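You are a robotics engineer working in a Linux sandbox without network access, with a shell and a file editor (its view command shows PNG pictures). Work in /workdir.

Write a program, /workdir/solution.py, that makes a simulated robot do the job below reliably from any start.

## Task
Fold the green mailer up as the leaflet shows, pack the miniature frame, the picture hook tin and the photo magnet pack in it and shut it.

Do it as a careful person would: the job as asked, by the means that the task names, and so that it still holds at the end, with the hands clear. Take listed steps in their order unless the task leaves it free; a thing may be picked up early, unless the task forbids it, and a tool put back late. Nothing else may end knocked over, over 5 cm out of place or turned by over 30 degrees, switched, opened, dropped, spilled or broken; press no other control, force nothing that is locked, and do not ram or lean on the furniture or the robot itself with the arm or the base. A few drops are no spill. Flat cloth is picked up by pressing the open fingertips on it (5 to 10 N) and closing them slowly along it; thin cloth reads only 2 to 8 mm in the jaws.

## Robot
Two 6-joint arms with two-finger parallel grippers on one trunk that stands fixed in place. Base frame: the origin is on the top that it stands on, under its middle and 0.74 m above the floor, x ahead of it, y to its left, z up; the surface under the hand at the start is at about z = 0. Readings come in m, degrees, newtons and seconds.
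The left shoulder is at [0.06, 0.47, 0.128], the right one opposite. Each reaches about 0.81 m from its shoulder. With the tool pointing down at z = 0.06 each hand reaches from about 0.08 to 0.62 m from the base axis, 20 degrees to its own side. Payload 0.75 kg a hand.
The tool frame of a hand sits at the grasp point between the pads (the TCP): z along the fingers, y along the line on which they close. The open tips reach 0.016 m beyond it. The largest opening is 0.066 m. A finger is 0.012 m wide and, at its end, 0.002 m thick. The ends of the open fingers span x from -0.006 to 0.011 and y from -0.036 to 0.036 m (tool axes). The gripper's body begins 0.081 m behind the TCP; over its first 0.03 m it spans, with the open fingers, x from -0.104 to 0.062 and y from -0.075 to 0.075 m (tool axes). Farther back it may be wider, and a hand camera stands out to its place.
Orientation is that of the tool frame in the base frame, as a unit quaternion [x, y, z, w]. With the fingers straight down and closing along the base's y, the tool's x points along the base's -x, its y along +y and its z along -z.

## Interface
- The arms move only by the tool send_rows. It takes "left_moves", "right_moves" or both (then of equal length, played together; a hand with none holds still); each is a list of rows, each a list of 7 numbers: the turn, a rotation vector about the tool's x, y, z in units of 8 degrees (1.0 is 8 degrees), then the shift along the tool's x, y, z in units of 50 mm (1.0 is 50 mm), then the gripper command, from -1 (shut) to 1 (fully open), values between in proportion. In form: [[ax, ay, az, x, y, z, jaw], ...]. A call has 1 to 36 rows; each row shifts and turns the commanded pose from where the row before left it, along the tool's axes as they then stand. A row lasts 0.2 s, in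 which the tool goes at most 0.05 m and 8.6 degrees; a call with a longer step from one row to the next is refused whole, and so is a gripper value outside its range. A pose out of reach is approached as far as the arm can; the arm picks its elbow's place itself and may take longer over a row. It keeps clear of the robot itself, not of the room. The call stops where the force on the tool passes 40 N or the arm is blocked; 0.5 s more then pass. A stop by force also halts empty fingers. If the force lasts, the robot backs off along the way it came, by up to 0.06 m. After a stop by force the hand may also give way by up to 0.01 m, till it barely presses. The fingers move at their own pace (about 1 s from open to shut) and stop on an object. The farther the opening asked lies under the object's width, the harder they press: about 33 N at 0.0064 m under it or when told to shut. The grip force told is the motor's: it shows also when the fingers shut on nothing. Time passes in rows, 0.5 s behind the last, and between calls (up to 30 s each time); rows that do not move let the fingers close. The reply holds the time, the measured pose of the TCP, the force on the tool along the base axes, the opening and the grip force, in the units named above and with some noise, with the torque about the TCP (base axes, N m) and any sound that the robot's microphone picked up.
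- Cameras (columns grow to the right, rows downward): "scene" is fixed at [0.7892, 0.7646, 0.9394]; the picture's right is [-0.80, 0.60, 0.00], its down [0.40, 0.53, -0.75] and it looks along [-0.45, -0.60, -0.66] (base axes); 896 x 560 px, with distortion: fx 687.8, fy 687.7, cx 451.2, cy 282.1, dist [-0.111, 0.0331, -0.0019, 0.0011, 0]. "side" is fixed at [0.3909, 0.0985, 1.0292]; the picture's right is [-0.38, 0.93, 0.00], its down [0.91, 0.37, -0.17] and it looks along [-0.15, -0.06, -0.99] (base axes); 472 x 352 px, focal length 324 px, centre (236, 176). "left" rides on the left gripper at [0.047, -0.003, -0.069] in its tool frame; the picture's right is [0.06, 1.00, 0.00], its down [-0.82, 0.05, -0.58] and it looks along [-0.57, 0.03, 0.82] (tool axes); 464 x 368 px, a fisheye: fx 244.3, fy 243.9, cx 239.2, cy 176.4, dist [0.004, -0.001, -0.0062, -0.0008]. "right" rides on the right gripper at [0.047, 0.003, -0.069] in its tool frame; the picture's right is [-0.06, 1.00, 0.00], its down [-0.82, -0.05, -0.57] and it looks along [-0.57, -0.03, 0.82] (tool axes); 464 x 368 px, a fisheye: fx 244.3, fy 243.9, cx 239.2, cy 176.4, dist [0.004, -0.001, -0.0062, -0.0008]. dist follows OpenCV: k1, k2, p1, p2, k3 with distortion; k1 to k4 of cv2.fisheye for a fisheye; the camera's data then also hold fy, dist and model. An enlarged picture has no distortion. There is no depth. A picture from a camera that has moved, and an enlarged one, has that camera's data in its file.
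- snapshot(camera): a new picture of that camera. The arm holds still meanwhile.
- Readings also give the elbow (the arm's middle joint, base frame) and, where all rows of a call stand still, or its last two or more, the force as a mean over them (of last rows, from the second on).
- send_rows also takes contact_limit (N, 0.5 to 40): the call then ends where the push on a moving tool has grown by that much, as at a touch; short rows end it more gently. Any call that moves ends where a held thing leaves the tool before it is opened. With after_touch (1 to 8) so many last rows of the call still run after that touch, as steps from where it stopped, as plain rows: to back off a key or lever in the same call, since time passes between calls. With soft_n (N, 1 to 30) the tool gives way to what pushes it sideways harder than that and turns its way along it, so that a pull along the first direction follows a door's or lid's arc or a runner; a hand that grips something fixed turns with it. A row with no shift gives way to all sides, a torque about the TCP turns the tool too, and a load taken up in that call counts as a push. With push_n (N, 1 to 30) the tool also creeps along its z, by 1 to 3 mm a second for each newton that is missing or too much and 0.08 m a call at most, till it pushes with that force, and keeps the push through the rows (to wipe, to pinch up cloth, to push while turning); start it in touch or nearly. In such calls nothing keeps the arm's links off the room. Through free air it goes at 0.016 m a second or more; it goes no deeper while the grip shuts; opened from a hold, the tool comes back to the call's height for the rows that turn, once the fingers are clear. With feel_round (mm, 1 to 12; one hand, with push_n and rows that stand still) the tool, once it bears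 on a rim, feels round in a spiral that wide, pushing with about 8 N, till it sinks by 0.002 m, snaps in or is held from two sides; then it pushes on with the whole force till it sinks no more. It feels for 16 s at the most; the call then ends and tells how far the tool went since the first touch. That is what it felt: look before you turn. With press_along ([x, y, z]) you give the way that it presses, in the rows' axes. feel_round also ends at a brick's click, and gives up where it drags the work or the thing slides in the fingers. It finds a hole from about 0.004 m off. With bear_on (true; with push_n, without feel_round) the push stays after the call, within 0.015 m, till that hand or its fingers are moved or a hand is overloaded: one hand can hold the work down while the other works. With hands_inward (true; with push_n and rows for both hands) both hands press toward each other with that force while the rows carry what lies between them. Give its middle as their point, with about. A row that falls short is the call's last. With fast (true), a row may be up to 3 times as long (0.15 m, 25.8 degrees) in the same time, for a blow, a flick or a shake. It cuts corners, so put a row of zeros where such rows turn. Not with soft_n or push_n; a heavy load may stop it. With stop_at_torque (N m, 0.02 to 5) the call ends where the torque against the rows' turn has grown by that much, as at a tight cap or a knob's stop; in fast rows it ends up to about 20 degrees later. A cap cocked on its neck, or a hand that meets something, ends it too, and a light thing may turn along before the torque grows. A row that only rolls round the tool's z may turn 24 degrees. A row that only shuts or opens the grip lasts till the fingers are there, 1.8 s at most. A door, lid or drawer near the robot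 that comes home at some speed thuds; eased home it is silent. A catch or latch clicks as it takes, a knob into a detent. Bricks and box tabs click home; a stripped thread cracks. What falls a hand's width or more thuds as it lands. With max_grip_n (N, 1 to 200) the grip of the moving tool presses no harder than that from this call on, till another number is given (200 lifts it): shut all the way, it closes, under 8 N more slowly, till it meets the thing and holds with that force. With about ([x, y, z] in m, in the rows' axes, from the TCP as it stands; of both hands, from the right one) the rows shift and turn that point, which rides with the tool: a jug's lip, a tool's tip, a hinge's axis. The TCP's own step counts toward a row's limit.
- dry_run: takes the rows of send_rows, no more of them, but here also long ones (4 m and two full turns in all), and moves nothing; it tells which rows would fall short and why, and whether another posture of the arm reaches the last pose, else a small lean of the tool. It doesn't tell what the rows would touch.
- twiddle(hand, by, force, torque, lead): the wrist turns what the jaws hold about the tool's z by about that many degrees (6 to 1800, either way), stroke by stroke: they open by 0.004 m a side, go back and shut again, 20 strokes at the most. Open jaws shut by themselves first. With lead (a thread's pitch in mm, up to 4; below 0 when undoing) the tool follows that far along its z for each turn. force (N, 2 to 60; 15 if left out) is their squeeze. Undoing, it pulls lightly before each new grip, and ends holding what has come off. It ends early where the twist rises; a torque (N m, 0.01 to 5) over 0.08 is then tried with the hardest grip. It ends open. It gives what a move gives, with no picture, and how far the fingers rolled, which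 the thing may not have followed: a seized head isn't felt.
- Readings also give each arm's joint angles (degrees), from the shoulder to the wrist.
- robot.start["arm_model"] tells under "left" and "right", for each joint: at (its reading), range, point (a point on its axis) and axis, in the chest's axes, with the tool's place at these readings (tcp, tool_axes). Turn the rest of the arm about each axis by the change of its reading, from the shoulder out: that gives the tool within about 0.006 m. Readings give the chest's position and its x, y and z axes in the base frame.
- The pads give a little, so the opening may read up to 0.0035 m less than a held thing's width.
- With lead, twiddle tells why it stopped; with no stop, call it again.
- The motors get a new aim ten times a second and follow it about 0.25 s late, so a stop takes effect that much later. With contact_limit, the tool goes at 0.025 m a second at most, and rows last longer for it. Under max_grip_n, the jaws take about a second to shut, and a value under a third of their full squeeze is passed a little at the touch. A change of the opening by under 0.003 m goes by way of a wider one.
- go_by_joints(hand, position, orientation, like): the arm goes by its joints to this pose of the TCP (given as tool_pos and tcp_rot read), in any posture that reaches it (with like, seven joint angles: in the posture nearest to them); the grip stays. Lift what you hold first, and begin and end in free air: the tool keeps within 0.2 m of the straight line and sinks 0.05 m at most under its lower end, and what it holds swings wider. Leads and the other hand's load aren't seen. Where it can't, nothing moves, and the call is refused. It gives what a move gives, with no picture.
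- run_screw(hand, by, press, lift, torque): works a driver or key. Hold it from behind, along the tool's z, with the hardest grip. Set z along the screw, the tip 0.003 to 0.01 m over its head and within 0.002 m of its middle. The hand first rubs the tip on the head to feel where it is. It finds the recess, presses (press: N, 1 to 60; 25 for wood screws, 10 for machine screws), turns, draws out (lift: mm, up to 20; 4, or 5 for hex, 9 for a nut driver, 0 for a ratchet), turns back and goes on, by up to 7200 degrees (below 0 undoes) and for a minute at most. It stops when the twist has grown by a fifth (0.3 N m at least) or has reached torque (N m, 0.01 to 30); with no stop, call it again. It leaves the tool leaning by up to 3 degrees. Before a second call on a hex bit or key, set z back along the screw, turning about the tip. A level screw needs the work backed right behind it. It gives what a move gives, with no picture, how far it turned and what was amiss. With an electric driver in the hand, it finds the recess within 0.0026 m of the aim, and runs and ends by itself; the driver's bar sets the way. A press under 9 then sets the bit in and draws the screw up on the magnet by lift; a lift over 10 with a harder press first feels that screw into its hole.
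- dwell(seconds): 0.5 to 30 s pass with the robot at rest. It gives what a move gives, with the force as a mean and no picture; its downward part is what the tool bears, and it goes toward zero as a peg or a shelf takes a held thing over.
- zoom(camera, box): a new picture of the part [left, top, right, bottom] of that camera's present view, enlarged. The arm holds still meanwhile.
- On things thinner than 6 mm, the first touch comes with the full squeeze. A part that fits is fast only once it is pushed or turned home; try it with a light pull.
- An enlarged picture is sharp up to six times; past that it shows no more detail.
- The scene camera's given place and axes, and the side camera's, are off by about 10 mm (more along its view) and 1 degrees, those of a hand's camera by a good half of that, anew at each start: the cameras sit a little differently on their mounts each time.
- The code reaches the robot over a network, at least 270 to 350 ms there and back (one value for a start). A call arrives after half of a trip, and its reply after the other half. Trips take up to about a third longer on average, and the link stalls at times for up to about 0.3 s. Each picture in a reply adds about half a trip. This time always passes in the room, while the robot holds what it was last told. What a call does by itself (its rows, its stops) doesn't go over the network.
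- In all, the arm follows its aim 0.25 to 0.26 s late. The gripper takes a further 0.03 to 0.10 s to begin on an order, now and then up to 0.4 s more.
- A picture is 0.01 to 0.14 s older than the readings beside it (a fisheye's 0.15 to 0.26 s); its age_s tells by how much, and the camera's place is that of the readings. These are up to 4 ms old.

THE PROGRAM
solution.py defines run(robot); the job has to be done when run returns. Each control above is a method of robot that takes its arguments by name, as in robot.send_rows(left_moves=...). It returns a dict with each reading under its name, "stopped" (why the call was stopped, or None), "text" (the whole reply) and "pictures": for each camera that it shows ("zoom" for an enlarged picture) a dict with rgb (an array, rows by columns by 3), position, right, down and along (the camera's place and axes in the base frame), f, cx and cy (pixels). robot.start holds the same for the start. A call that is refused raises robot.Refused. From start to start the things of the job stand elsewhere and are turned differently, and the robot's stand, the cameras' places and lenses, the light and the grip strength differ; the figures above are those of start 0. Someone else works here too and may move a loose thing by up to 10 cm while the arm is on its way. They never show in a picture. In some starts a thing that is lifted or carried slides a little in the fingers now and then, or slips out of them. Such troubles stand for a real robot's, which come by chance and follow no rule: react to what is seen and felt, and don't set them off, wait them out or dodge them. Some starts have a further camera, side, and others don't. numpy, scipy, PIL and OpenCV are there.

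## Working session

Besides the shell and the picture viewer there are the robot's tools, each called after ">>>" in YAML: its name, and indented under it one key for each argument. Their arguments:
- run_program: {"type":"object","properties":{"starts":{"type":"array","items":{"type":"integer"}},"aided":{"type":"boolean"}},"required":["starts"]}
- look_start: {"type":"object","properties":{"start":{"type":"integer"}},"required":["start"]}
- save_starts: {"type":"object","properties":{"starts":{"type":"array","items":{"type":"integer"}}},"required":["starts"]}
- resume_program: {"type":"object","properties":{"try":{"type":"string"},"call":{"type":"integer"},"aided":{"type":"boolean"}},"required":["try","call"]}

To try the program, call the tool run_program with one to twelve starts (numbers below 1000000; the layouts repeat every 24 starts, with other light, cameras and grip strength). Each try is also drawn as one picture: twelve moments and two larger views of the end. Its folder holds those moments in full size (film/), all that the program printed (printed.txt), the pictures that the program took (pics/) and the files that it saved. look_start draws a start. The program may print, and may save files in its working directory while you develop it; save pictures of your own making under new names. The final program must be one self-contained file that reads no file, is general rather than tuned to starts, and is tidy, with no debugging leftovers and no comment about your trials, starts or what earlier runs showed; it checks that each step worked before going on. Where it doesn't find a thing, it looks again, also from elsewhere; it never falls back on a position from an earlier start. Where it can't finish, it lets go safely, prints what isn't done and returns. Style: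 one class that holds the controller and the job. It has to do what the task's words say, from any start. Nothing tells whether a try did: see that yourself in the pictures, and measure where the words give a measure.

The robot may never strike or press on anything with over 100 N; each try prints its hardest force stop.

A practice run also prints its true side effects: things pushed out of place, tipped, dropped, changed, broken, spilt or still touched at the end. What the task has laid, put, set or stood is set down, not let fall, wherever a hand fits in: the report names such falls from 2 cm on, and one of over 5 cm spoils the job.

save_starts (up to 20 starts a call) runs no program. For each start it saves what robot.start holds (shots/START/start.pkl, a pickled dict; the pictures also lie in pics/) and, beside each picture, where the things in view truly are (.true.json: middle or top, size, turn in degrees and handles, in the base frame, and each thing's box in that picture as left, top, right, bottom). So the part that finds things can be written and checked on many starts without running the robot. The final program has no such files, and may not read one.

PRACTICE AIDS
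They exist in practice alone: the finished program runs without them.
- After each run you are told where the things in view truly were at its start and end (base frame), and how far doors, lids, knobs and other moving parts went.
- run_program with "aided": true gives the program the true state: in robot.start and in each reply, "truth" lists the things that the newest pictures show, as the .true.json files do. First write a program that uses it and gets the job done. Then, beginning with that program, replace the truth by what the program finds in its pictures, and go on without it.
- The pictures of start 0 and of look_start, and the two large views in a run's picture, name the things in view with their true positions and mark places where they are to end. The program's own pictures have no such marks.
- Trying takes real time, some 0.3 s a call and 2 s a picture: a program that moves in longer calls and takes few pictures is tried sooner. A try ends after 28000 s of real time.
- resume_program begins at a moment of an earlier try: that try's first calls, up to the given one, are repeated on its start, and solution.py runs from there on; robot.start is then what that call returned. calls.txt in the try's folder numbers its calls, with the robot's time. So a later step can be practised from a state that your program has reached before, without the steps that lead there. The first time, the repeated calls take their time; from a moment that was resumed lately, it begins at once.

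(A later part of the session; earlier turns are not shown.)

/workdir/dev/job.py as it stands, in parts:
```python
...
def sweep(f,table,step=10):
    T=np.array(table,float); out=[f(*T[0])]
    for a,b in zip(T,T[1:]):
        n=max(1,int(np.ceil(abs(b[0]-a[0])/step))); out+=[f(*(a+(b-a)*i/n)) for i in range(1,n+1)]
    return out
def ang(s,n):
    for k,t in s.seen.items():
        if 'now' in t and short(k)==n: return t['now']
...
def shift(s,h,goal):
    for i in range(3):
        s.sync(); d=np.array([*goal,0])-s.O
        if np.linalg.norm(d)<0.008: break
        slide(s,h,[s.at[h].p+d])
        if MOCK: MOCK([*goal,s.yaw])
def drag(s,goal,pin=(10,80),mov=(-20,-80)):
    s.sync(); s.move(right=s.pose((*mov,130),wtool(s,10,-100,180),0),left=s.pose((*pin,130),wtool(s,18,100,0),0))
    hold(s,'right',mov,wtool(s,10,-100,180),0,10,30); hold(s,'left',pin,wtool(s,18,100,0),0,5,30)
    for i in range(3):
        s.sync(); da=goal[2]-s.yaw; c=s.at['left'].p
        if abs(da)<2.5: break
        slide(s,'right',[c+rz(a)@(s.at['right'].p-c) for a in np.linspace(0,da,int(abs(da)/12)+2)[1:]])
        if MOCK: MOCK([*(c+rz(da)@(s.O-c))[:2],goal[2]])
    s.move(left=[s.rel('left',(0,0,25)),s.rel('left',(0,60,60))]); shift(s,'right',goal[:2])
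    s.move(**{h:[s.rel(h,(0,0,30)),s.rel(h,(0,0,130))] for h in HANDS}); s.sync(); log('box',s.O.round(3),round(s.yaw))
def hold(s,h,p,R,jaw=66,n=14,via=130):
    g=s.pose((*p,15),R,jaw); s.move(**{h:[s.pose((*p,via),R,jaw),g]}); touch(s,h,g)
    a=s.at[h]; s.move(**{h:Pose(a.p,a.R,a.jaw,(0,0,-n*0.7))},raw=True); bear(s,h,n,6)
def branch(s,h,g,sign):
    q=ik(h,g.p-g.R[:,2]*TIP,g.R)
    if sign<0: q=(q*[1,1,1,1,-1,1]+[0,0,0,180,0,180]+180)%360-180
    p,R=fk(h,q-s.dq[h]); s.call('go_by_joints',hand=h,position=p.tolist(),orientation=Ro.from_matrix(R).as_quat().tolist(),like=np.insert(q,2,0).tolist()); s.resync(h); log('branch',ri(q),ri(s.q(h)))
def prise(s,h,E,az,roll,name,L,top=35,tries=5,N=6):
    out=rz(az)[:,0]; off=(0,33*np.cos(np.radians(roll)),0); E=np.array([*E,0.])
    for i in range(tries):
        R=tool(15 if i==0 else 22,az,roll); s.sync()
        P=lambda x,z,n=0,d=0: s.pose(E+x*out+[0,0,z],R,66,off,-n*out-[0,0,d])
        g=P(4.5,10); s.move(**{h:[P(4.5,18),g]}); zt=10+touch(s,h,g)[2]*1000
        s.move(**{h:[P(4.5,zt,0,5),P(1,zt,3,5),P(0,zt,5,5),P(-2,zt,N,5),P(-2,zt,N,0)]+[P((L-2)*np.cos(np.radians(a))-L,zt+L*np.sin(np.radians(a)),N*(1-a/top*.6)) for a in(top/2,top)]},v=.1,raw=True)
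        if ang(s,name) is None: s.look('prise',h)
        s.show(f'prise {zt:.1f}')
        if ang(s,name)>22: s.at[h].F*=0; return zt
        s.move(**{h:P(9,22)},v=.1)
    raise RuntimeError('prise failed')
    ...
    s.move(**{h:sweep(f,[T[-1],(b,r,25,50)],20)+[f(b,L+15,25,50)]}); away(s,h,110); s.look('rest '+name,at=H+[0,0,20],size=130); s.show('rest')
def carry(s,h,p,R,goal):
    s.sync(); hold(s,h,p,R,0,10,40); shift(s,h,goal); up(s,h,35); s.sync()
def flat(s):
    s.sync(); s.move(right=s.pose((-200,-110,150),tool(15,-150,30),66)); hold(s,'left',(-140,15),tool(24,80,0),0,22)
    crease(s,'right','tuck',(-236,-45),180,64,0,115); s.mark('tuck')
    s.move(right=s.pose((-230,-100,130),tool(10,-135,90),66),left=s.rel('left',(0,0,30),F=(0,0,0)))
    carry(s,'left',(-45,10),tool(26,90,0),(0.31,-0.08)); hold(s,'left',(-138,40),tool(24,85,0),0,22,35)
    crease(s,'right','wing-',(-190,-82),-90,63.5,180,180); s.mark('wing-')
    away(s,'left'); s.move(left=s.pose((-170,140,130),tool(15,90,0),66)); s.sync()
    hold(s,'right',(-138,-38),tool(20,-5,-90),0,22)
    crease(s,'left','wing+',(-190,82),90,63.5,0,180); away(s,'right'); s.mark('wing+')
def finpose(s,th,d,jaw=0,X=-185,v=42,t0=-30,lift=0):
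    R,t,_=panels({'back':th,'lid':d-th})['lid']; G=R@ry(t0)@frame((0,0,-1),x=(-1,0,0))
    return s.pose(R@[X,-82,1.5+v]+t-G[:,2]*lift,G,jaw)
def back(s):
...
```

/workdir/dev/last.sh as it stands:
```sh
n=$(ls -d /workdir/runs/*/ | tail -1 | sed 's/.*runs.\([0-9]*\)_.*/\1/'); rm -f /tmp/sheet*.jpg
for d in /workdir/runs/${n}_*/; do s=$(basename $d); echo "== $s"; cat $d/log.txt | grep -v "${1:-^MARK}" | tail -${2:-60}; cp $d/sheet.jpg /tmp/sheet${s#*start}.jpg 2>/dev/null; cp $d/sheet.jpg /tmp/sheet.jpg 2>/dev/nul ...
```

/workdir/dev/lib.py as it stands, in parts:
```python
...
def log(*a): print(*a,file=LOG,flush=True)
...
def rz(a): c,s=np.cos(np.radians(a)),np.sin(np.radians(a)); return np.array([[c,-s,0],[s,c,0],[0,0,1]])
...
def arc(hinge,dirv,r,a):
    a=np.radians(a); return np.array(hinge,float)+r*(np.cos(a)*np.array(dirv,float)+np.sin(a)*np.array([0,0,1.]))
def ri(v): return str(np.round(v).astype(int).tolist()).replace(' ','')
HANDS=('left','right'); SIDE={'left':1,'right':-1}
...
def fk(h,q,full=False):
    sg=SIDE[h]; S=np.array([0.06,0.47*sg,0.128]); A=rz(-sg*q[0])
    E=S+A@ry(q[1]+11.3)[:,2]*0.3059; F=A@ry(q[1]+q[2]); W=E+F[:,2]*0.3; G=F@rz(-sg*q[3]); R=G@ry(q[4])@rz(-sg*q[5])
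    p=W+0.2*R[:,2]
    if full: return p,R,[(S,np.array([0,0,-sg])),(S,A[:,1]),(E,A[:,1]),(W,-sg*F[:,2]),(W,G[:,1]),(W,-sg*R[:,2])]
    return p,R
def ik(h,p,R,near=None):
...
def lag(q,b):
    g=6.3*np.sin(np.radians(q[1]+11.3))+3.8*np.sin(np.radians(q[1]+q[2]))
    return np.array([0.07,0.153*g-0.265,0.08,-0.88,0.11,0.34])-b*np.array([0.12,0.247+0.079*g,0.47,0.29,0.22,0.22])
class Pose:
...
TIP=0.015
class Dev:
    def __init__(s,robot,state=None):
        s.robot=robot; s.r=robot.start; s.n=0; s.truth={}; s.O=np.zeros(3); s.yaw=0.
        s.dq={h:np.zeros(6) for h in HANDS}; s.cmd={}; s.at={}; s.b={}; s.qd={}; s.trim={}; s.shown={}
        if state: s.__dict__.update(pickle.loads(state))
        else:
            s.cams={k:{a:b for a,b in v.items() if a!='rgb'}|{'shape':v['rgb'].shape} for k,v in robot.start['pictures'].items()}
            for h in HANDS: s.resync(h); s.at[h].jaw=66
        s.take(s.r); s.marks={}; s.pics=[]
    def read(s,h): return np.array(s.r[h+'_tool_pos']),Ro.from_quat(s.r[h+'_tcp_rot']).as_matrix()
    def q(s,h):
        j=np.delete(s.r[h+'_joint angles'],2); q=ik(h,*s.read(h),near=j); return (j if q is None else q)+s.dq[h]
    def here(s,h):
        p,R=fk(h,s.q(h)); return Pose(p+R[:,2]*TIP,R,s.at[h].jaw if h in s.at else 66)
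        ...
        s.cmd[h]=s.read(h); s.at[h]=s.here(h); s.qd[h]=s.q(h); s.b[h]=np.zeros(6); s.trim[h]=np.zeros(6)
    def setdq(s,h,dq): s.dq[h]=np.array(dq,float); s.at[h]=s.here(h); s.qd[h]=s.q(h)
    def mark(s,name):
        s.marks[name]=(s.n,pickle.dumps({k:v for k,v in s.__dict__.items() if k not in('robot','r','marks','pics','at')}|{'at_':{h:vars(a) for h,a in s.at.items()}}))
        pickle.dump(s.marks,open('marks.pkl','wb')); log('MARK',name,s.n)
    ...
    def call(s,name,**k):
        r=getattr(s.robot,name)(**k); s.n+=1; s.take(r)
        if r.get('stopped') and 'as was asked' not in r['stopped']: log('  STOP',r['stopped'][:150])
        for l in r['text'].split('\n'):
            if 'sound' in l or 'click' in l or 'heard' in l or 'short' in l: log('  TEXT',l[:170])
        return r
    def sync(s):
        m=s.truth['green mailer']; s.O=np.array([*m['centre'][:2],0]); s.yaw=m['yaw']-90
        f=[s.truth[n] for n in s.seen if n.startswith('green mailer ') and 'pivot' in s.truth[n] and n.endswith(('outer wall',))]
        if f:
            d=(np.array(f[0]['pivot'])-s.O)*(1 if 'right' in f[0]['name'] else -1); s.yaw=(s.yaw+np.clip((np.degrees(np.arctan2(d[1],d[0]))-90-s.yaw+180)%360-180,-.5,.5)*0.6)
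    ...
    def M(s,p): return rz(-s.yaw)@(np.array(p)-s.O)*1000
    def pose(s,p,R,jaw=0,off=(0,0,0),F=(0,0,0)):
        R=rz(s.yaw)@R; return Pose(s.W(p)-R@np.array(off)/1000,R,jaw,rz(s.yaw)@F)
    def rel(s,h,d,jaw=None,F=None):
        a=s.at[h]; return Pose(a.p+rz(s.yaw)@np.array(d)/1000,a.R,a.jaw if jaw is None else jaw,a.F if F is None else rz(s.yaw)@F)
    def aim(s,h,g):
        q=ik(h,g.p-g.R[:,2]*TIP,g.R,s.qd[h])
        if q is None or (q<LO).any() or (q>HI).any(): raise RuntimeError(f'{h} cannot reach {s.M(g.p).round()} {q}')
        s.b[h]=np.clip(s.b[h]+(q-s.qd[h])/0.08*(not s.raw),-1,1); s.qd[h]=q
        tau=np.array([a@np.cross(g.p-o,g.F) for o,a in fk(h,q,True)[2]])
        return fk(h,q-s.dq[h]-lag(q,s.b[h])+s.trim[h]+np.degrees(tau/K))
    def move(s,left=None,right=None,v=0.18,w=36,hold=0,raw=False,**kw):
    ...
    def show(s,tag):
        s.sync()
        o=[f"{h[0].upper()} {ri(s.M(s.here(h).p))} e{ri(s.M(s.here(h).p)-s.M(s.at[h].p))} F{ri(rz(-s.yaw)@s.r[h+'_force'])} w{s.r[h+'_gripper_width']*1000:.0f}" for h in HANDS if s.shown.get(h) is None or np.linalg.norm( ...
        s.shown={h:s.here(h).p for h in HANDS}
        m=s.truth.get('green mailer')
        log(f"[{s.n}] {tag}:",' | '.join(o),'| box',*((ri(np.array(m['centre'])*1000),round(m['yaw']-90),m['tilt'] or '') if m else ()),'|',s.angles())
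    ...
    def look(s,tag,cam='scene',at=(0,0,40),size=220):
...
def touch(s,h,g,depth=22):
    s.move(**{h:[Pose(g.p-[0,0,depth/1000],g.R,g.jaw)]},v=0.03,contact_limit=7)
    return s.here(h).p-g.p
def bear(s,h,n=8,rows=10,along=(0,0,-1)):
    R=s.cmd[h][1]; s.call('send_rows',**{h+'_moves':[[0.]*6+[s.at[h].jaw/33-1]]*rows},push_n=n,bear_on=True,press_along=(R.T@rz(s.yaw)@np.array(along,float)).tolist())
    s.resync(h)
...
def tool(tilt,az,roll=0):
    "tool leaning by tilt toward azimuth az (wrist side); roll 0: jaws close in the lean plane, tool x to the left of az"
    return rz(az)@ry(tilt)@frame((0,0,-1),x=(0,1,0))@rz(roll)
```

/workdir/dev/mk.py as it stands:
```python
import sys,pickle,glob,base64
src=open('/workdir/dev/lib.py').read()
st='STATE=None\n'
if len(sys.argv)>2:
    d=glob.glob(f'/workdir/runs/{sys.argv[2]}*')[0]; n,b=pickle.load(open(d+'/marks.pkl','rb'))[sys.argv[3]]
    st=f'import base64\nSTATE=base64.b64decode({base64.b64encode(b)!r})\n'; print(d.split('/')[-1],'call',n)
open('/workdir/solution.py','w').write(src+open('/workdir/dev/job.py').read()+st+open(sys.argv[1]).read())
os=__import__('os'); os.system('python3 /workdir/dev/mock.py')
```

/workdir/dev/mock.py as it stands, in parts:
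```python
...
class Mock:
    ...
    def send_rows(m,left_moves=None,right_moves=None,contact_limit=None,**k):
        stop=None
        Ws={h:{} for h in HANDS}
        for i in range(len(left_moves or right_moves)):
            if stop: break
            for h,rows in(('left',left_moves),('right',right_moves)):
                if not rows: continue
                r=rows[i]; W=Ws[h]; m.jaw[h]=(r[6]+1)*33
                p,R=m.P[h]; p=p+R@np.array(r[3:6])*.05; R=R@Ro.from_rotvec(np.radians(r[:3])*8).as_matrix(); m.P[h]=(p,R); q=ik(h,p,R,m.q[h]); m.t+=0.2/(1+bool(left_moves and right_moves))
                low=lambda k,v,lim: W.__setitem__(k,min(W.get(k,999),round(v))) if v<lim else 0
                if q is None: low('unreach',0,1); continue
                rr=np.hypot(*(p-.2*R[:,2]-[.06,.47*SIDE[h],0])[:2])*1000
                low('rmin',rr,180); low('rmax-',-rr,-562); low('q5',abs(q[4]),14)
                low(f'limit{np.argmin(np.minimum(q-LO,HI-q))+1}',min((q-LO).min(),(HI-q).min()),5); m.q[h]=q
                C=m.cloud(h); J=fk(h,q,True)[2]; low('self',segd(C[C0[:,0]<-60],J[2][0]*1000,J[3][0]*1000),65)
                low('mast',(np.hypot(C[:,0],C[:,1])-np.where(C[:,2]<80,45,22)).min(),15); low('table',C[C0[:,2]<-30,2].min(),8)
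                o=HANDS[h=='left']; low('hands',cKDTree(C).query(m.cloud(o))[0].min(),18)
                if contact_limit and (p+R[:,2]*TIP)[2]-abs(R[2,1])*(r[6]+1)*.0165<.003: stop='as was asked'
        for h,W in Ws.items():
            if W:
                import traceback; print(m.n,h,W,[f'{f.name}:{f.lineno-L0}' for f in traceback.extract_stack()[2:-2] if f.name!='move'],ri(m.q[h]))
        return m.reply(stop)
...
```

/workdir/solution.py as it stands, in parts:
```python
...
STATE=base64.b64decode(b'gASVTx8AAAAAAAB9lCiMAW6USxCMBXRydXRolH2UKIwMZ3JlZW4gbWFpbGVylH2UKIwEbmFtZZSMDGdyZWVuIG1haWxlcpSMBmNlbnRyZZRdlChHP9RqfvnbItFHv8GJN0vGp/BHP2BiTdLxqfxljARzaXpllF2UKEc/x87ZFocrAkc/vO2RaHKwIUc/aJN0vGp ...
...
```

>>> resume_program:
  try: "035_start2"
  call: 16
  aided: true

```text
start 2: the program ran to its end; ended at 51 s after 14 calls; force stops 0; side effects: gift mailer lid is still touched; gift mailer flap is still touched; picture: runs/037_start2/film.png
truly, at the start (base frame, m): green mailer middle [0.241, -0.077, 0.002], turned 94.0 degrees; miniature frame middle [0.311, 0.467, 0.013], turned -179.0 degrees; green mailer inside top [0.237, -0.077, 0.003], turned 94.0 degrees; picture hook tin middle [0.312, 0.382, 0.013], turned -179.0 degrees; photo magnet pack middle [0.313, 0.297, 0.013], turned -179.0 degrees; green mailer left inner wall middle [0.257, -0.282, 0.002], turned to 0.0 degrees (shut 90.0, open 0.0); gift tray middle [0.312, 0.382, 0.006], turned -179.0 degrees; green mailer left wall top middle [0.254, -0.244, 0.002], turned to 0.0 degrees (shut 90.0, open 0.0); green mailer left front ear middle [0.34, -0.185, 0.002], turned to -0.0 degrees (shut 90.0, open 0.0); green mailer left outer wall middle [0.251, -0.206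, 0.002], turned to -0.0 degrees (shut 90.0, open 0.0); green mailer left back ear middle [0.159, -0.199, 0.002], turned to 0.0 degrees (shut 90.0, open 0.0)
truly, at the end (base frame, m): green mailer middle [0.336, -0.132, 0.002], turned 87.0 degrees; miniature frame middle [0.311, 0.467, 0.013], turned -179.0 degrees; green mailer inside top [0.332, -0.132, 0.003], turned 87.0 degrees; picture hook tin middle [0.312, 0.382, 0.013], turned -179.0 degrees; photo magnet pack middle [0.313, 0.297, 0.013], turned -179.0 degrees; green mailer lid middle [0.154, -0.123, 0.002], turned to 0.0 degrees (shut 90.0, open 0.0); green mailer tuck flap middle [0.068, -0.118, 0.002], turned to 0.2 degrees (shut 90.0, open 0.0); green mailer back wall middle [0.244, -0.127, 0.002], turned to -0.0 degrees (shut 90.0, open 0.0); green mailer right lid wing middle [0.16, -0.014, 0.002], turned to 0.5 degrees (shut 90.0, open 0.0); green mailer right back ear middle [0.252, -0.012, 0.002], turned to 0.1 degrees (shut 90.0, open 0.0); green mailer left lid wing middle [0.149, -0.231, 0.002], turned to 0.1 degrees (shut 90.0, open 0.0); green mailer left back ear middle [0.24, -0.242, 0.002], turned to 0.1 degrees (shut 90.0, open 0.0); green mailer right outer wall middle [0.343, -0.003, 0.002], turned to 0.1 degrees (shut 90.0, open 0.0); green mailer right wall top middle [0.345, 0.035, 0.002], turned to 0.0 degrees (shut 90.0, open 0.0); green mailer left outer wall middle [0.329, -0.261, 0.002], turned to -0.0 degrees (shut 90.0, open 0.0); green mailer right inner wall middle [0.347, 0.074, 0.002], turned to 0.0 degrees (shut 90.0, open 0.0)
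truly, parts that move: green mailer left inner wall turns from 90 (shut) to 0 (open) degrees: 0 at the start, 0 to 0 on the way, 0 at the end; green mailer left wall top turns from 90 (shut) to 0 (open) degrees: 0 at the start, 0 to 0 on the way, -0 at the end; green mailer left front ear turns from 90 (shut) to 0 (open) degrees: -0 at the start, -0 to -0 on the way, 0 at the end; green mailer left outer wall turns from 90 (shut) to 0 (open) degrees: -0 at the start, -0 to -0 on the way, -0 at the end; green mailer left back ear turns from 90 (shut) to 0 (open) degrees: 0 at the start, 0 to 0.1 on the way, 0.1 at the end; green mailer back wall turns from 90 (shut) to 0 (open) degrees: -0 at the start, -0 to -0 on the way, -0 at the end; green mailer left lid wing turns from 90 (shut) to 0 (open) degrees: 0 at the start, 0 to 0.1 on the way, 0.1 at the end; green mailer front wall turns from 90 (shut) to 0 (open) degrees: 0.1 at the start, 0.1 to 0.1 on the way, 0.1 at the end
```

```bash
cd /workdir; bash dev/last.sh
```

```text
== 037_start2
[17] 0: L [-94,189,193] e[-3,1,-4] F[1,-1,-3] w0 | R [-212,-109,145] e[-12,1,-5] F[0,6,1] w66 | box [319,-137,2] -5  | 
[21] held: L [-142,15,8] e[0,0,0] F[-1,2,18] w0 | R [-211,-110,145] e[0,0,0] F[1,0,1] w66 | box [319,-138,2] -5  | 
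[22] dwell: L [-142,15,8] e[0,0,0] F[0,3,17] w0 | R [-211,-110,145] e[0,0,0] F[0,1,-1] w66 | box [319,-138,2] -5  | 
[24] touch: L [-142,15,8] e[0,0,0] F[-2,4,17] w0 | R [-275,-45,7] e[0,0,0] F[1,1,1] w65 | box [319,-138,2] -5  | 
[25] 4.5 0: L [-142,15,8] e[0,0,0] F[-1,3,16] w0 | R [-275,-46,7] e[-2,-1,0] F[0,6,2] w65 | box [319,-138,2] -5  | 
[26] 0 0: L [-142,15,8] e[0,0,0] F[-1,2,17] w0 | R [-274,-46,7] e[-6,-1,0] F[-4,10,1] w66 | box [319,-138,2] -5  | 
[27] -2 2: L [-142,15,8] e[0,0,0] F[-1,3,16] w0 | R [-270,-46,7] e[-4,-1,0] F[-6,5,2] w66 | box [319,-138,2] -5  | 
[28] -2 4: L [-143,16,8] e[2,0,0] F[-1,1,14] w0 | R [-270,-44,8] e[0,-1,1] F[-8,3,-1] w66 | box [322,-137,2] -5  | 
[29] -2 6: L [-143,16,8] e[9,1,0] F[1,0,16] w0 | R [-270,-43,9] e[7,-1,2] F[-9,0,-1] w66 | box [329,-135,2] -4  | 
[30] -2 8: L [-143,16,8] e[15,2,0] F[2,3,15] w0 | R [-269,-42,9] e[15,-1,2] F[-10,0,-1] w66 | box [336,-132,2] -3  | 
```

```bash
cd /workdir
python3 - <<'E'
s=open('/workdir/dev/lib.py').read()
s=s.replace("    def setdq(","    def settle(s,h):\n        q=s.q(h); s.cmd[h]=fk(h,q-s.dq[h]-lag(q,s.b[h]))\n    def setdq(")
open('/workdir/dev/lib.py','w').write(s)
s=open('/workdir/dev/job.py').read()
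a=s.index('def hold'); b=s.index('def branch')
s=s[:a]+'''def hold(s,h,p,R,jaw=66,n=14,via=130,pre=(0,0,0)):
    g=s.pose((*p,15),R,jaw); s.move(**{h:[s.pose((*p,via),R,jaw),g]}); touch(s,h,g)
    a=s.at[h]; F=np.array([0,0,-n*0.7]); s.move(**{h:[Pose(a.p,a.R,a.jaw,F),Pose(a.p,a.R,a.jaw,F+rz(s.yaw)@pre)]},raw=True); bear(s,h,n,5)
'''+s[b:]
a=s.index('def prise'); b=s.index('def carry')
s=s[:a]+'''def prise(s,h,E,az,roll,name,L,zt,top=35,tries=5,N=6):
    out=rz(az)[:,0]; off=(0,33*np.cos(np.radians(roll)),0); E=np.array([*E,0.])
    for i in range(tries):
        R=tool(15 if i==0 else 22,az,roll); s.sync()
        P=lambda x,z,n=0,d=0: s.pose(E+x*out+[0,0,z],R,66,off,-n*out-[0,0,d])
        s.move(**{h:[P(7,18),P(6,8)]},v=.1)
        s.move(**{h:[P(6,zt),P(5,zt,0,4),P(1,zt,3,4),P(0,zt,5,4),P(-2,zt,N,4),P(-2,zt,N,4),P(-2,zt,N,0)]+[P((L-2)*np.cos(np.radians(a))-L,zt+L*np.sin(np.radians(a)),N*(1-a/top*.6)) for a in(top/2,top)]},v=.1,raw=True)
        if ang(s,name) is None: s.look('prise',h)
        s.show(f'prise {zt:.1f}')
        if ang(s,name)>22: s.at[h].F*=0; return zt
    raise RuntimeError('prise failed')
def away(s,h,z=130):
    s.move(**{h:[s.rel(h,(0,0,25),F=(0,0,0)),Pose([*s.at[h].p[:2],z/1000],s.at[h].R,s.at[h].jaw)]}); s.settle(h)
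def crease(s,h,name,H,az,L,roll,end,holder,r=None):
    out=rz(az)[:,0]; H=np.array([*H,1.5]); sg=np.cos(np.radians(roll)); r=r or L-15
    E=H+L*out; G=[s.pose(E+14*out+[0,0,z],tool(18,az,roll),66,(0,33*sg,0)) for z in(110,10)]
    s.move(**{h:G}); zt=11.5+touch(s,h,G[1])[2]*1000; s.move(**{h:s.rel(h,(0,0,15))})
    hold(s,HANDS[h=='left'],*holder,0,16,50,3*out); s.show('held')
    prise(s,h,E[:2],az,roll,name,L,zt,top=35)
    f=lambda th,r,t,j,n=-2: s.pose(arc(H,out,r,th)+arc((0,0,0),out,n,th+90)+[0,0,zt-1],tool(t,az,roll),j,(0,sg*j/2,0))
    s.move(**{h:[f(30,L+9,25,66),f(6,L+9,28,66),f(6,r,32,66),f(30,r,30,66)]},v=.1); s.show('under')
    T=[(30,r,30,66),(60,r,25,60),(90,r,25,50),(120,r,25,40),(150,r,25,30),(180,r,25,30)]; T=[t for t in T if t[0]<end]+[(end,r,25,np.interp(end,[90,150],[50,30]))]
    s.move(**{h:sweep(f,T)},v=.14,hold=2); s.show('over'); s.look('over '+name,at=H+[0,0,20],size=130)
    b=min(end,170)*0.58-22
    s.move(**{h:sweep(f,[T[-1],(b,r,25,50)],20)+[f(b,L+15,25,50)]}); away(s,h,110); s.look('rest '+name,at=H+[0,0,20],size=130); s.show('rest')
'''+s[b:]
a=s.index('def carry'); b=s.index('def finpose')
s=s[:a]+'''def carry(s,h,p,R,goal):
    s.sync(); hold(s,h,p,R,0,10,40); shift(s,h,goal); away(s,h,40); s.sync()
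def flat(s):
    for h in HANDS: s.settle(h)
    s.sync(); s.move(right=s.pose((-200,-110,150),tool(15,-150,30),66),left=s.pose((-140,30,120),tool(24,80,0),0))
    crease(s,'right','tuck',(-236,-50),180,64,0,115,((-140,10),tool(24,80,0))); s.mark('tuck')
    s.move(right=s.pose((-230,-100,130),tool(10,-135,90),66)); away(s,'left',40)
    carry(s,'left',(-45,10),tool(26,90,0),(0.31,-0.075))
    crease(s,'right','wing-',(-190,-82),-90,63.5,180,180,((-138,40),tool(24,85,0))); s.mark('wing-')
    away(s,'left'); s.move(left=s.pose((-170,140,130),tool(15,90,0),66)); s.move(right=s.pose((-138,-38,110),tool(20,-5,-90),0)); s.sync()
    crease(s,'left','wing+',(-190,82),90,63.5,0,180,((-138,-38),tool(20,-5,-90))); away(s,'right'); s.mark('wing+')
'''+s[b:]
s=s.replace(",0,22",",0,16").replace("s.move(left=[s.rel('left',(0,0,25)),s.rel('left',(0,60,60))]);","s.move(left=[s.rel('left',(0,0,25)),s.rel('left',(0,60,60))]); s.settle('left');").replace("for h in HANDS}); s.sync(); log('box'","for h in HANDS}); s.settle('right'); s.sync(); log('box'")
open('/workdir/dev/job.py','w').write(s)
E
cat > dev/e12.py <<'E'
def run(robot):
    s=Dev(robot,STATE)
    flat(s); back(s); s.mark('back')
E
python3 dev/mk.py dev/e12.py 035 placed
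```

```text
10 right {'hands': 16} ['flat:72', 'crease:60', 'prise:48'] [99,2,124,-19,59,24]
12 right {'hands': 14} ['flat:72', 'crease:64'] [96,2,125,-28,61,26]
13 right {'hands': 14} ['flat:72', 'crease:66'] [109,3,119,-23,69,35]
17 left {'table': 6} ['flat:74', 'carry:68', 'hold:36'] [66,50,59,14,55,53]
18 left {'table': 0} ['flat:74', 'carry:68', 'hold:36', 'touch:-32'] [66,50,59,14,54,53]
19 left {'table': -2} ['flat:74', 'carry:68', 'hold:37'] [65,50,60,13,55,53]
20 left {'table': -2} ['flat:74', 'carry:68', 'hold:37', 'bear:-29'] [65,50,60,13,55,53]
21 left {'table': 6} ['flat:74', 'carry:68', 'shift:23', 'slide:17'] [63,37,82,17,46,46]
32 right {'q5': 8} ['flat:75', 'crease:62'] [78,-12,146,13,16,72]
33 right {'hands': 10} ['flat:75', 'crease:64'] [80,7,129,7,19,79]
34 right {'hands': 10} ['flat:75', 'crease:66'] [79,-14,134,5,34,81]
49 left {'hands': 14} ['flat:77', 'crease:64'] [80,27,99,12,33,66]
50 left {'hands': 14} ['flat:77', 'crease:66'] [78,9,108,10,42,65]
57 left {'table': 2} ['back:82', 'hold:37'] [51,51,57,20,76,-2]
58 left {'table': 2} ['back:82', 'hold:37', 'bear:-29'] [51,51,57,20,76,-2]
mock ok 69 calls 136 s
035_start2 call 16
```

>>> resume_program:
  try: "035_start2"
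  call: 16
  aided: true

```text
start 2: the program crashed; ended at 107 s after 46 calls; force stops 4, the hardest at 41 N; side effects: gift mailer flap is still touched; picture: runs/038_start2/film.png
truly, at the start (base frame, m): green mailer middle [0.241, -0.077, 0.002], turned 94.0 degrees; miniature frame middle [0.311, 0.467, 0.013], turned -179.0 degrees; green mailer inside top [0.237, -0.077, 0.003], turned 94.0 degrees; picture hook tin middle [0.312, 0.382, 0.013], turned -179.0 degrees; photo magnet pack middle [0.313, 0.297, 0.013], turned -179.0 degrees; green mailer left inner wall middle [0.257, -0.282, 0.002], turned to 0.0 degrees (shut 90.0, open 0.0); gift tray middle [0.312, 0.382, 0.006], turned -179.0 degrees; green mailer left wall top middle [0.254, -0.244, 0.002], turned to 0.0 degrees (shut 90.0, open 0.0); green mailer left front ear middle [0.34, -0.185, 0.002], turned to -0.0 degrees (shut 90.0, open 0.0); green mailer left outer wall middle [0.251, -0.206, 0.002], turned to -0.0 degrees (shut 90.0, open 0.0); green mailer left back ear middle [0.159, -0.199, 0.002], turned to 0.0 degrees (shut 90.0, open 0.0)
truly, at the end (base frame, m): green mailer middle [0.316, -0.077, 0.002], turned 95.0 degrees; miniature frame middle [0.311, 0.467, 0.013], turned -179.0 degrees; green mailer inside top [0.312, -0.077, 0.003], turned 95.0 degrees; picture hook tin middle [0.312, 0.382, 0.013], turned -179.0 degrees; photo magnet pack middle [0.313, 0.297, 0.013], turned -179.0 degrees; green mailer left lid wing middle [0.144, -0.201, 0.003], turned to 2.2 degrees (shut 90.0, open 0.0); green mailer lid middle [0.134, -0.093, 0.002], turned to 0.0 degrees (shut 90.0, open 0.0); green mailer back wall middle [0.224, -0.085, 0.002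], turned to -0.0 degrees (shut 90.0, open 0.0); green mailer right lid wing middle [0.125, 0.015, 0.002], turned to 0.5 degrees (shut 90.0, open 0.0); green mailer right back ear middle [0.215, 0.03, 0.002], turned to 0.2 degrees (shut 90.0, open 0.0); green mailer left back ear middle [0.236, -0.2, 0.002], turned to 0.3 degrees (shut 90.0, open 0.0); green mailer tuck flap middle [0.062, -0.1, 0.028], turned to 56.3 degrees (shut 90.0, open 0.0); green mailer right outer wall middle [0.304, 0.051, 0.002], turned to 0.0 degrees (shut 90.0, open 0.0); green mailer left outer wall middle [0.327, -0.206, 0.002], turned to 0.1 degrees (shut 90.0, open 0.0); green mailer right wall top middle [0.301, 0.09, 0.002], turned to -0.0 degrees (shut 90.0, open 0.0); green mailer left wall top middle [0.331, -0.244, 0.002], turned to -0.1 degrees (shut 90.0, open 0.0)
truly, parts that move: green mailer left inner wall turns from 90 (shut) to 0 (open) degrees: 0 at the start, 0 to 0 on the way, 0 at the end; green mailer left wall top turns from 90 (shut) to 0 (open) degrees: 0 at the start, -0.1 to 0 on the way, -0.1 at the end; green mailer left front ear turns from 90 (shut) to 0 (open) degrees: -0 at the start, -0 to -0 on the way, 0 at the end; green mailer left outer wall turns from 90 (shut) to 0 (open) degrees: -0 at the start, -0 to 0.1 on the way, 0.1 at the end; green mailer left back ear turns from 90 (shut) to 0 (open) degrees: 0 at the start, 0 to 0.3 on the way, 0.3 at the end; green mailer back wall turns from 90 (shut) to 0 (open) degrees: -0 at the start, -0.1 to 0.1 on the way, -0 at the end; green mailer left lid wing turns from 90 (shut) to 0 (open) degrees: 0 at the start, 0 to 2.2 on the way, 2.2 at the end; green mailer front wall turns from 90 (shut) to 0 (open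) degrees: 0.1 at the start, 0.1 to 0.1 on the way, 0.1 at the end
Traceback (most recent call last):
  File "solution.py", line 278, in run
    flat(s); back(s); s.mark('back')
    ~~~~^^^
  File "solution.py", line 258, in flat
    crease(s,'right','wing-',(-190,-82),-90,63.5,180,180,((-138,40),tool(24,85,0))); s.mark('wing-')
    ~~~~~~^^^^^^^^^^^^^^^^^^^^^^^^^^^^^^^^^^^^^^^^^^^^^^^^^^^^^^^^^^^^^^^^^^^^^^^^^
  File "solution.py", line 243, in crease
    prise(s,h,E[:2],az,roll,name,L,zt,top=35)
    ~~~~~^^^^^^^^^^^^^^^^^^^^^^^^^^^^^^^^^^^^
  File "solution.py", line 235, in prise
    raise RuntimeError('prise failed')
RuntimeError: prise failed
```

```bash
cd /workdir; bash dev/last.sh
```

```text
== 038_start2
[24] held: L [-143,9,8] e[0,0,0] F[1,6,16] w0 | R [-270,-50,26] e[0,0,0] F[-1,0,-1] w66 | box [308,-140,2] -5  | 
[26] prise -0.3: L [-143,8,8] e[8,-1,0] F[3,5,16] w0 | R [-252,-49,38] e[13,-3,-7] F[0,1,-5] w66 | box [317,-135,2] -3  | 
[28] prise -0.3: L [-144,8,8] e[13,-1,0] F[5,1,16] w0 | R [-253,-51,43] e[11,-4,-6] F[1,0,-5] w66 | box [323,-130,2] -1  | tuck=1
[30] prise -0.3: L [-145,8,8] e[17,-1,0] F[6,2,17] w0 | R [-264,-50,41] e[0,-4,-7] F[-7,0,-4] w66 | box [329,-125,2] 1  | tuck=28
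[31] under: R [-262,-51,38] e[-11,-1,-1] F[-4,-2,-6] w66 | box [329,-125,2] 1  | tuck=28
[32] over: R [-206,-50,54] e[-8,0,0] F[-4,2,5] w42 | box [329,-125,2] 1  | tuck=107
[36] rest: R [-275,-52,110] e[-4,-2,0] F[0,1,-5] w50 | box [329,-125,2] 1  | tuck=56
[43] slide: L [-42,20,8] e[0,0,0] F[3,-13,9] w0 | R [-216,-134,129] e[0,0,0] F[0,0,1] w66 | box [313,-86,2] 2  | 
[44] slide: L [-43,24,8] e[0,0,0] F[4,-12,9] w0 | box [314,-74,2] 4  | 
[52] held: L [-142,40,7] e[0,0,0] F[1,4,18] w0 | R [-193,-119,27] e[0,0,0] F[0,1,0] w66 | box [316,-76,2] 5  | tuck=57
[54] prise 1.3: R [-196,-99,40] e[-6,2,-6] F[0,1,-6] w66 | box [316,-76,2] 5  | wing-=2 tuck=57
  STOP stopped in row 6 (right hand): the force on the tool passed its limit at 40 N (the readings are from after the stop); the commanded pose is now the me
[56] prise 1.3: R [-191,-119,14] e[0,0,0] F[1,-1,6] w66 | box [316,-77,2] 5  | wing-=2 tuck=56
  STOP stopped in row 5 (right hand): the force on the tool passed its limit at 41 N (the readings are from after the stop); the commanded pose is now the me
[58] prise 1.3:  | box [316,-77,2] 5  | wing-=2 tuck=56
  STOP stopped in row 5 (right hand): the force on the tool passed its limit at 41 N (the readings are from after the stop); the commanded pose is now the me
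[60] prise 1.3:  | box [316,-77,2] 5  | wing-=2 tuck=56
  STOP stopped in row 6 (right hand): the force on the tool passed its limit at 40 N (the readings are from after the stop); the commanded pose is now the me
[62] prise 1.3:  | box [316,-77,2] 5  | wing-=2 tuck=56
```

View /tmp/sheet.jpg

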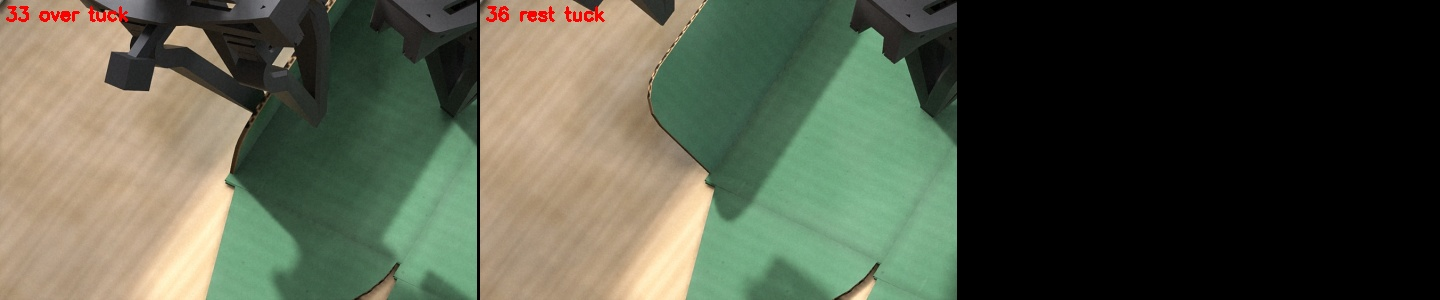

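```bash
cd /workdir; cat > /tmp/c.py <<'E'
exec(open('/workdir/dev/chk.py').read())
def comp(h,p,R):
    q=ik(h,p-R[:,2]*TIP,R); J=np.array([np.cross(a,p-o) for o,a in fk(h,q,True)[2]]).T; return J@np.diag(1/K)@J.T*1000,q
for tag,h,p,az,roll in[('wing-','right',(0.14,-0.235),-85,180),('wing-far','right',(0.2,-0.17),-85,180),('tuck','right',(0.01,-0.18),180,0),('wing+','left',(0.12,0.07),90,0),('front R','right',(0.37,-0.13),0,180),('front L','left',(0.33,0.03),0,0),('side-','right',(0.3,-0.28),-90,180),('side+','left',(0.3,0.14),90,0)]:
    o=[]
    for t in(0,8,15,22,30):
        C,q=comp(h,np.array([*p,0]),tool(t,az,roll)); A=rz(az+180); C=A.T@C@A
        # planar (x=push dir, z), lateral free
        Kp=np.linalg.inv(C[np.ix_([0,2],[0,2])])
        o.append(f't{t}: Cxx {C[0,0]:.2f} Czz {C[2,2]:.2f} Cxz {C[0,2]:.2f} mu* {C[2,2]/C[0,2]:.1f} Kxz {Kp[0,1]:.1f}')
    print(tag,*o,sep='\n   ')
E
python3 /tmp/c.py
```

```text
wing-
   t0: Cxx 2.38 Czz 0.42 Cxz 0.47 mu* 0.9 Kxz -0.6
   t8: Cxx 2.25 Czz 0.49 Cxz 0.68 mu* 0.7 Kxz -1.1
   t15: Cxx 1.99 Czz 0.57 Cxz 0.80 mu* 0.7 Kxz -1.6
   t22: Cxx 1.57 Czz 0.63 Cxz 0.79 mu* 0.8 Kxz -2.2
   t30: Cxx 1.22 Czz 0.65 Cxz 0.73 mu* 0.9 Kxz -2.7
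wing-far
   t0: Cxx 2.83 Czz 0.63 Cxz 0.49 mu* 1.3 Kxz -0.3
   t8: Cxx 2.69 Czz 0.70 Cxz 0.72 mu* 1.0 Kxz -0.5
   t15: Cxx 2.42 Czz 0.78 Cxz 0.84 mu* 0.9 Kxz -0.7
   t22: Cxx 2.02 Czz 0.84 Cxz 0.85 mu* 1.0 Kxz -0.9
   t30: Cxx 1.68 Czz 0.88 Cxz 0.80 mu* 1.1 Kxz -1.0
tuck
   t0: Cxx 4.33 Czz 0.53 Cxz -0.09 mu* -5.7 Kxz 0.0
   t8: Cxx 4.37 Czz 0.56 Cxz 0.19 mu* 2.9 Kxz -0.1
   t15: Cxx 4.30 Czz 0.64 Cxz 0.43 mu* 1.5 Kxz -0.2
   t22: Cxx 4.15 Czz 0.78 Cxz 0.64 mu* 1.2 Kxz -0.2
   t30: Cxx 3.88 Czz 0.98 Cxz 0.81 mu* 1.2 Kxz -0.3
wing+
   t0: Cxx 2.08 Czz 0.88 Cxz 0.61 mu* 1.5 Kxz -0.4
   t8: Cxx 2.09 Czz 0.95 Cxz 0.83 mu* 1.1 Kxz -0.6
   t15: Cxx 2.03 Czz 1.04 Cxz 1.00 mu* 1.0 Kxz -0.9
   t22: Cxx 1.89 Czz 1.16 Cxz 1.13 mu* 1.0 Kxz -1.2
   t30: Cxx 1.51 Czz 1.22 Cxz 1.10 mu* 1.1 Kxz -1.7
front R
   t0: Cxx 5.47 Czz 1.10 Cxz -0.43 mu* -2.6 Kxz 0.1
   t8: Cxx 5.46 Czz 1.11 Cxz -0.08 mu* -14.5 Kxz 0.0
   t15: Cxx 5.33 Czz 1.20 Cxz 0.22 mu* 5.5 Kxz -0.0
   t22: Cxx 5.11 Czz 1.34 Cxz 0.47 mu* 2.9 Kxz -0.1
   t30: Cxx 4.77 Czz 1.56 Cxz 0.68 mu* 2.3 Kxz -0.1
front L
   t0: Cxx 7.91 Czz 1.35 Cxz -0.34 mu* -4.0 Kxz 0.0
   t8: Cxx 7.87 Czz 1.38 Cxz 0.11 mu* 12.9 Kxz -0.0
   t15: Cxx 7.69 Czz 1.50 Cxz 0.47 mu* 3.2 Kxz -0.0
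   t22: Cxx 7.40 Czz 1.70 Cxz 0.78 mu* 2.2 Kxz -0.1
   t30: Cxx 6.97 Czz 1.98 Cxz 1.03 mu* 1.9 Kxz -0.1
side-
   t0: Cxx 3.65 Czz 0.56 Cxz 0.34 mu* 1.6 Kxz -0.2
   t8: Cxx 3.42 Czz 0.62 Cxz 0.58 mu* 1.1 Kxz -0.3
   t15: Cxx 3.15 Czz 0.70 Cxz 0.71 mu* 1.0 Kxz -0.4
   t22: Cxx 2.90 Czz 0.80 Cxz 0.81 mu* 1.0 Kxz -0.5
   t30: Cxx 2.69 Czz 0.94 Cxz 0.91 mu* 1.0 Kxz -0.5
side+
   t0: Cxx 3.70 Czz 0.89 Cxz 0.50 mu* 1.8 Kxz -0.2
   t8: Cxx 3.56 Czz 0.96 Cxz 0.76 mu* 1.3 Kxz -0.3
   t15: Cxx 3.30 Czz 1.05 Cxz 0.92 mu* 1.2 Kxz -0.3
   t22: Cxx 2.94 Czz 1.15 Cxz 0.98 mu* 1.2 Kxz -0.4
   t30: Cxx 2.56 Czz 1.22 Cxz 0.96 mu* 1.3 Kxz -0.4
```

```bash
cd /workdir
python3 - <<'E'
s=open('/workdir/dev/lib.py').read()
s=s.replace("""        for h in HANDS:
            if h not in paths and s.at[h].F.any() and not kw: paths[h]=[s.at[h]]
""","""        if s.brace and s.brace[0] in paths: s.brace=None
        if s.brace and not kw:
            h,p,R,jaw,n=s.brace; paths[h]=[Pose(p,R,jaw,[*-g.F[:2],-n]) for g in paths[HANDS[h=='left']]]
""").replace("s.shown={}\n        if state","s.shown={}; s.brace=None\n        if state")
s=s.replace("s.b[h]=np.clip(s.b[h]+(q-s.qd[h])/0.08*(not s.raw),-1,1)","s.b[h]=np.clip(s.b[h]+(q-s.qd[h])/0.08*(not s.raw and not(s.brace and s.brace[0]==h)),-1,1)")
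open('/workdir/dev/lib.py','w').write(s)
s=open('/workdir/dev/job.py').read()
a=s.index('def prise'); b=s.index('def away')
s=s[:a]+'''def brace(s,h,p,R,jaw=0,n=12,via=50):
    g=s.pose((*p,12),R,jaw); s.move(**{h:[s.pose((*p,via),R,jaw),g]}); touch(s,h,g)
    a=s.at[h]; s.brace=(h,a.p,a.R,jaw,n)
def prise(s,h,E,az,roll,name,L,top=35,tries=5,N=6):
    out=rz(az)[:,0]; off=np.array([0,33*np.cos(np.radians(roll)),0]); E=np.array([*E,0.]); edge=0
    for i in range(tries):
        R=tool(15 if i==0 else 22,az,roll); s.sync()
        P=lambda x,z,n=0,d=0: s.pose(E+(x+edge)*out+[0,0,z],R,66,off,-n*out-[0,0,d])
        tip=lambda: s.M(s.here(h).p+s.here(h).R@off/1000)-E
        g=P(4.5,9); s.move(**{h:[P(4.5,18),g]}); touch(s,h,g); x0,zt=tip()@out-edge,tip()[2]
        s.move(**{h:[P(x0,zt,0,4),P(0,zt,N-1,3),P(0,zt,N,3)]},v=.02,raw=True); s.sync(); x=tip()@out; f=rz(-s.yaw)@s.r[h+'_force']
        s.move(**{h:[P(-1,zt,N,0)]+[P((L-1)*np.cos(np.radians(a))-L,zt+L*np.sin(np.radians(a)),N*(1-a/top*.6)) for a in(top/2,top)]},v=.1,raw=True)
        if ang(s,name) is None: s.look('prise',h)
        s.show(f'prise x0 {x0+edge:.1f} z {zt:.1f} x {x:.1f} f{ri(f)}')
        if ang(s,name)>22: return zt
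    raise RuntimeError('prise failed')
'''+s[b:]
a=s.index('def crease'); b=s.index('def carry')
s=s[:a]+'''def crease(s,h,name,H,az,L,roll,end,holder,width):
    out=rz(az)[:,0]; H=np.array([*H,1.5]); sg=np.cos(np.radians(roll)); r=L-15
    E=H+L*out; s.move(**{h:[s.pose(E+10*out+[0,0,z],tool(15,az,roll),66,(0,33*sg,0)) for z in(110,30)]})
    brace(s,HANDS[h=='left'],*holder); s.show('held')
    zt=prise(s,h,E[:2],az,roll,name,L,top=35)
    f=lambda th,r,t,j,k=0: s.pose(arc(H,out,r,th)+arc((0,0,0),out,-2,th+90)+[0,0,zt],tool(t,az,roll),j,(0,sg*j/2,0),arc((0,0,0),out,k*(0.42*th+7)*width*0.0135/r,th+90))
    s.move(**{h:[f(30,L+9,25,66),f(6,L+9,28,66),f(6,r,32,66),f(30,r,30,66,1)]},v=.1); s.show('under')
    T=[(30,r,30,66,1),(60,r,25,60,1),(90,r,25,50,1),(120,r,25,40,1),(150,r,25,30,1),(180,r,25,30,1)]; T=[t for t in T if t[0]<end]+[(end,r,25,np.interp(end,[90,150],[50,30]),1)]
    s.move(**{h:sweep(f,T)},v=.14,hold=2); s.show('over'); s.look('over '+name,at=H+[0,0,20],size=130)
    b=min(end,170)*0.58-22
    s.move(**{h:sweep(f,[T[-1],(b,r,25,50,0)],20)+[f(b,L+15,25,50)]}); away(s,h,110); s.look('rest '+name,at=H+[0,0,20],size=130); s.show('rest')
'''+s[b:]
s=s.replace("tool(24,80,0))); s.mark('tuck')","tool(24,80,0)),156); s.mark('tuck')").replace("tool(24,85,0))); s.mark","tool(24,85,0)),100); s.mark").replace("tool(20,-5,-90))); away","tool(20,-5,-90)),100); away")
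s=s.replace("hold(s,'left',(25,50),tool(25,50,0),0,16)","brace(s,'left',(25,50),tool(25,50,0))")
open('/workdir/dev/job.py','w').write(s)
E
sed -i "s/low('table',C\[C0\[:,2\]<-30,2\].min(),8)/low('table',C[C0[:,2]<-70,2].min(),8)/; s/query(m.cloud(o))\[0\].min(),18)/query(m.cloud(o))[0].min(),12)/" dev/mock.py
python3 dev/mk.py dev/e12.py 035 placed
```

```text
7 left {'hands': 8} ['flat:76', 'crease:64', 'prise:52'] [78,44,71,18,53,49]
7 right {'hands': 7} ['flat:76', 'crease:64', 'prise:52'] [100,7,125,-21,54,28]
8 left {'hands': 7} ['flat:76', 'crease:64', 'prise:53'] [76,44,71,15,53,49]
8 right {'hands': 7} ['flat:76', 'crease:64', 'prise:53'] [99,1,123,-18,60,24]
28 right {'q5': 9} ['flat:79', 'crease:66'] [78,-13,145,12,17,73]
mock ok 61 calls 123 s
035_start2 call 16
```

>>> resume_program:
  try: "035_start2"
  call: 16
  aided: true

```text
start 2: the program crashed; ended at 70 s after 24 calls; force stops 0; side effects: gift mailer flap is still touched; picture: runs/039_start2/film.png
truly, at the start (base frame, m): green mailer middle [0.241, -0.077, 0.002], turned 94.0 degrees; miniature frame middle [0.311, 0.467, 0.013], turned -179.0 degrees; green mailer inside top [0.237, -0.077, 0.003], turned 94.0 degrees; picture hook tin middle [0.312, 0.382, 0.013], turned -179.0 degrees; photo magnet pack middle [0.313, 0.297, 0.013], turned -179.0 degrees; green mailer left inner wall middle [0.257, -0.282, 0.002], turned to 0.0 degrees (shut 90.0, open 0.0); gift tray middle [0.312, 0.382, 0.006], turned -179.0 degrees; green mailer left wall top middle [0.254, -0.244, 0.002], turned to 0.0 degrees (shut 90.0, open 0.0); green mailer left front ear middle [0.34, -0.185, 0.002], turned to -0.0 degrees (shut 90.0, open 0.0); green mailer left outer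 wall middle [0.251, -0.206, 0.002], turned to -0.0 degrees (shut 90.0, open 0.0); green mailer left back ear middle [0.159, -0.199, 0.002], turned to 0.0 degrees (shut 90.0, open 0.0)
truly, at the end (base frame, m): green mailer middle [0.39, -0.047, 0.002], turned 108.0 degrees; miniature frame middle [0.311, 0.467, 0.013], turned -179.0 degrees; green mailer inside top [0.386, -0.049, 0.003], turned 108.0 degrees; picture hook tin middle [0.312, 0.382, 0.013], turned -179.0 degrees; photo magnet pack middle [0.313, 0.297, 0.013], turned -179.0 degrees; green mailer tuck flap middle [0.134, -0.132, 0.002], turned to 0.0 degrees (shut 90.0, open 0.0); green mailer lid middle [0.216, -0.105, 0.002], turned to 0.0 degrees (shut 90.0, open 0.0); green mailer left lid wing middle [0.251, -0.207, 0.002], turned to 0.6 degrees (shut 90.0, open 0.0); green mailer right lid wing middle [0.183, -0.001, 0.002], turned to 0.7 degrees (shut 90.0, open 0.0); green mailer back wall middle [0.302, -0.076, 0.002], turned to -0.0 degrees (shut 90.0, open 0.0); green mailer left back ear middle [0.34, -0.185, 0.002], turned to 0.4 degrees (shut 90.0, open 0.0); green mailer right back ear middle [0.268, 0.034, 0.002], turned to 0.7 degrees (shut 90.0, open 0.0); green mailer left outer wall middle [0.43, -0.17, 0.002], turned to 0.0 degrees (shut 90.0, open 0.0); green mailer right outer wall middle [0.349, 0.075, 0.002], turned to 0.0 degrees (shut 90.0, open 0.0); green mailer left wall top middle [0.442, -0.207, 0.002], turned to 0.0 degrees (shut 90.0, open 0.0); green mailer right wall top middle [0.337, 0.112, 0.002], turned to 0.0 degrees (shut 90.0, open 0.0)
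truly, parts that move: green mailer left inner wall turns from 90 (shut) to 0 (open) degrees: 0 at the start, 0 to 0 on the way, 0 at the end; green mailer left wall top turns from 90 (shut) to 0 (open) degrees: 0 at the start, 0 to 0 on the way, 0 at the end; green mailer left front ear turns from 90 (shut) to 0 (open) degrees: -0 at the start, -0 to -0 on the way, 0 at the end; green mailer left outer wall turns from 90 (shut) to 0 (open) degrees: -0 at the start, -0 to 0.1 on the way, 0 at the end; green mailer left back ear turns from 90 (shut) to 0 (open) degrees: 0 at the start, 0 to 0.5 on the way, 0.4 at the end; green mailer back wall turns from 90 (shut) to 0 (open) degrees: -0 at the start, -0.2 to -0 on the way, -0 at the end; green mailer left lid wing turns from 90 (shut) to 0 (open) degrees: 0 at the start, 0 to 0.7 on the way, 0.6 at the end; green mailer front wall turns from 90 (shut) to 0 (open) degrees: 0.1 at the start, 0.1 to 0.1 on the way, 0.1 at the end
Traceback (most recent call last):
  File "solution.py", line 283, in run
    flat(s); back(s); s.mark('back')
    ~~~~^^^
  File "solution.py", line 260, in flat
    crease(s,'right','tuck',(-236,-50),180,64,0,115,((-140,10),tool(24,80,0)),156); s.mark('tuck')
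    ~~~~~~^^^^^^^^^^^^^^^^^^^^^^^^^^^^^^^^^^^^^^^^^^^^^^^^^^^^^^^^^^^^^^^^^^^^^^^^
  File "solution.py", line 248, in crease
    zt=prise(s,h,E[:2],az,roll,name,L,top=35)
  File "solution.py", line 241, in prise
    raise RuntimeError('prise failed')
RuntimeError: prise failed
```

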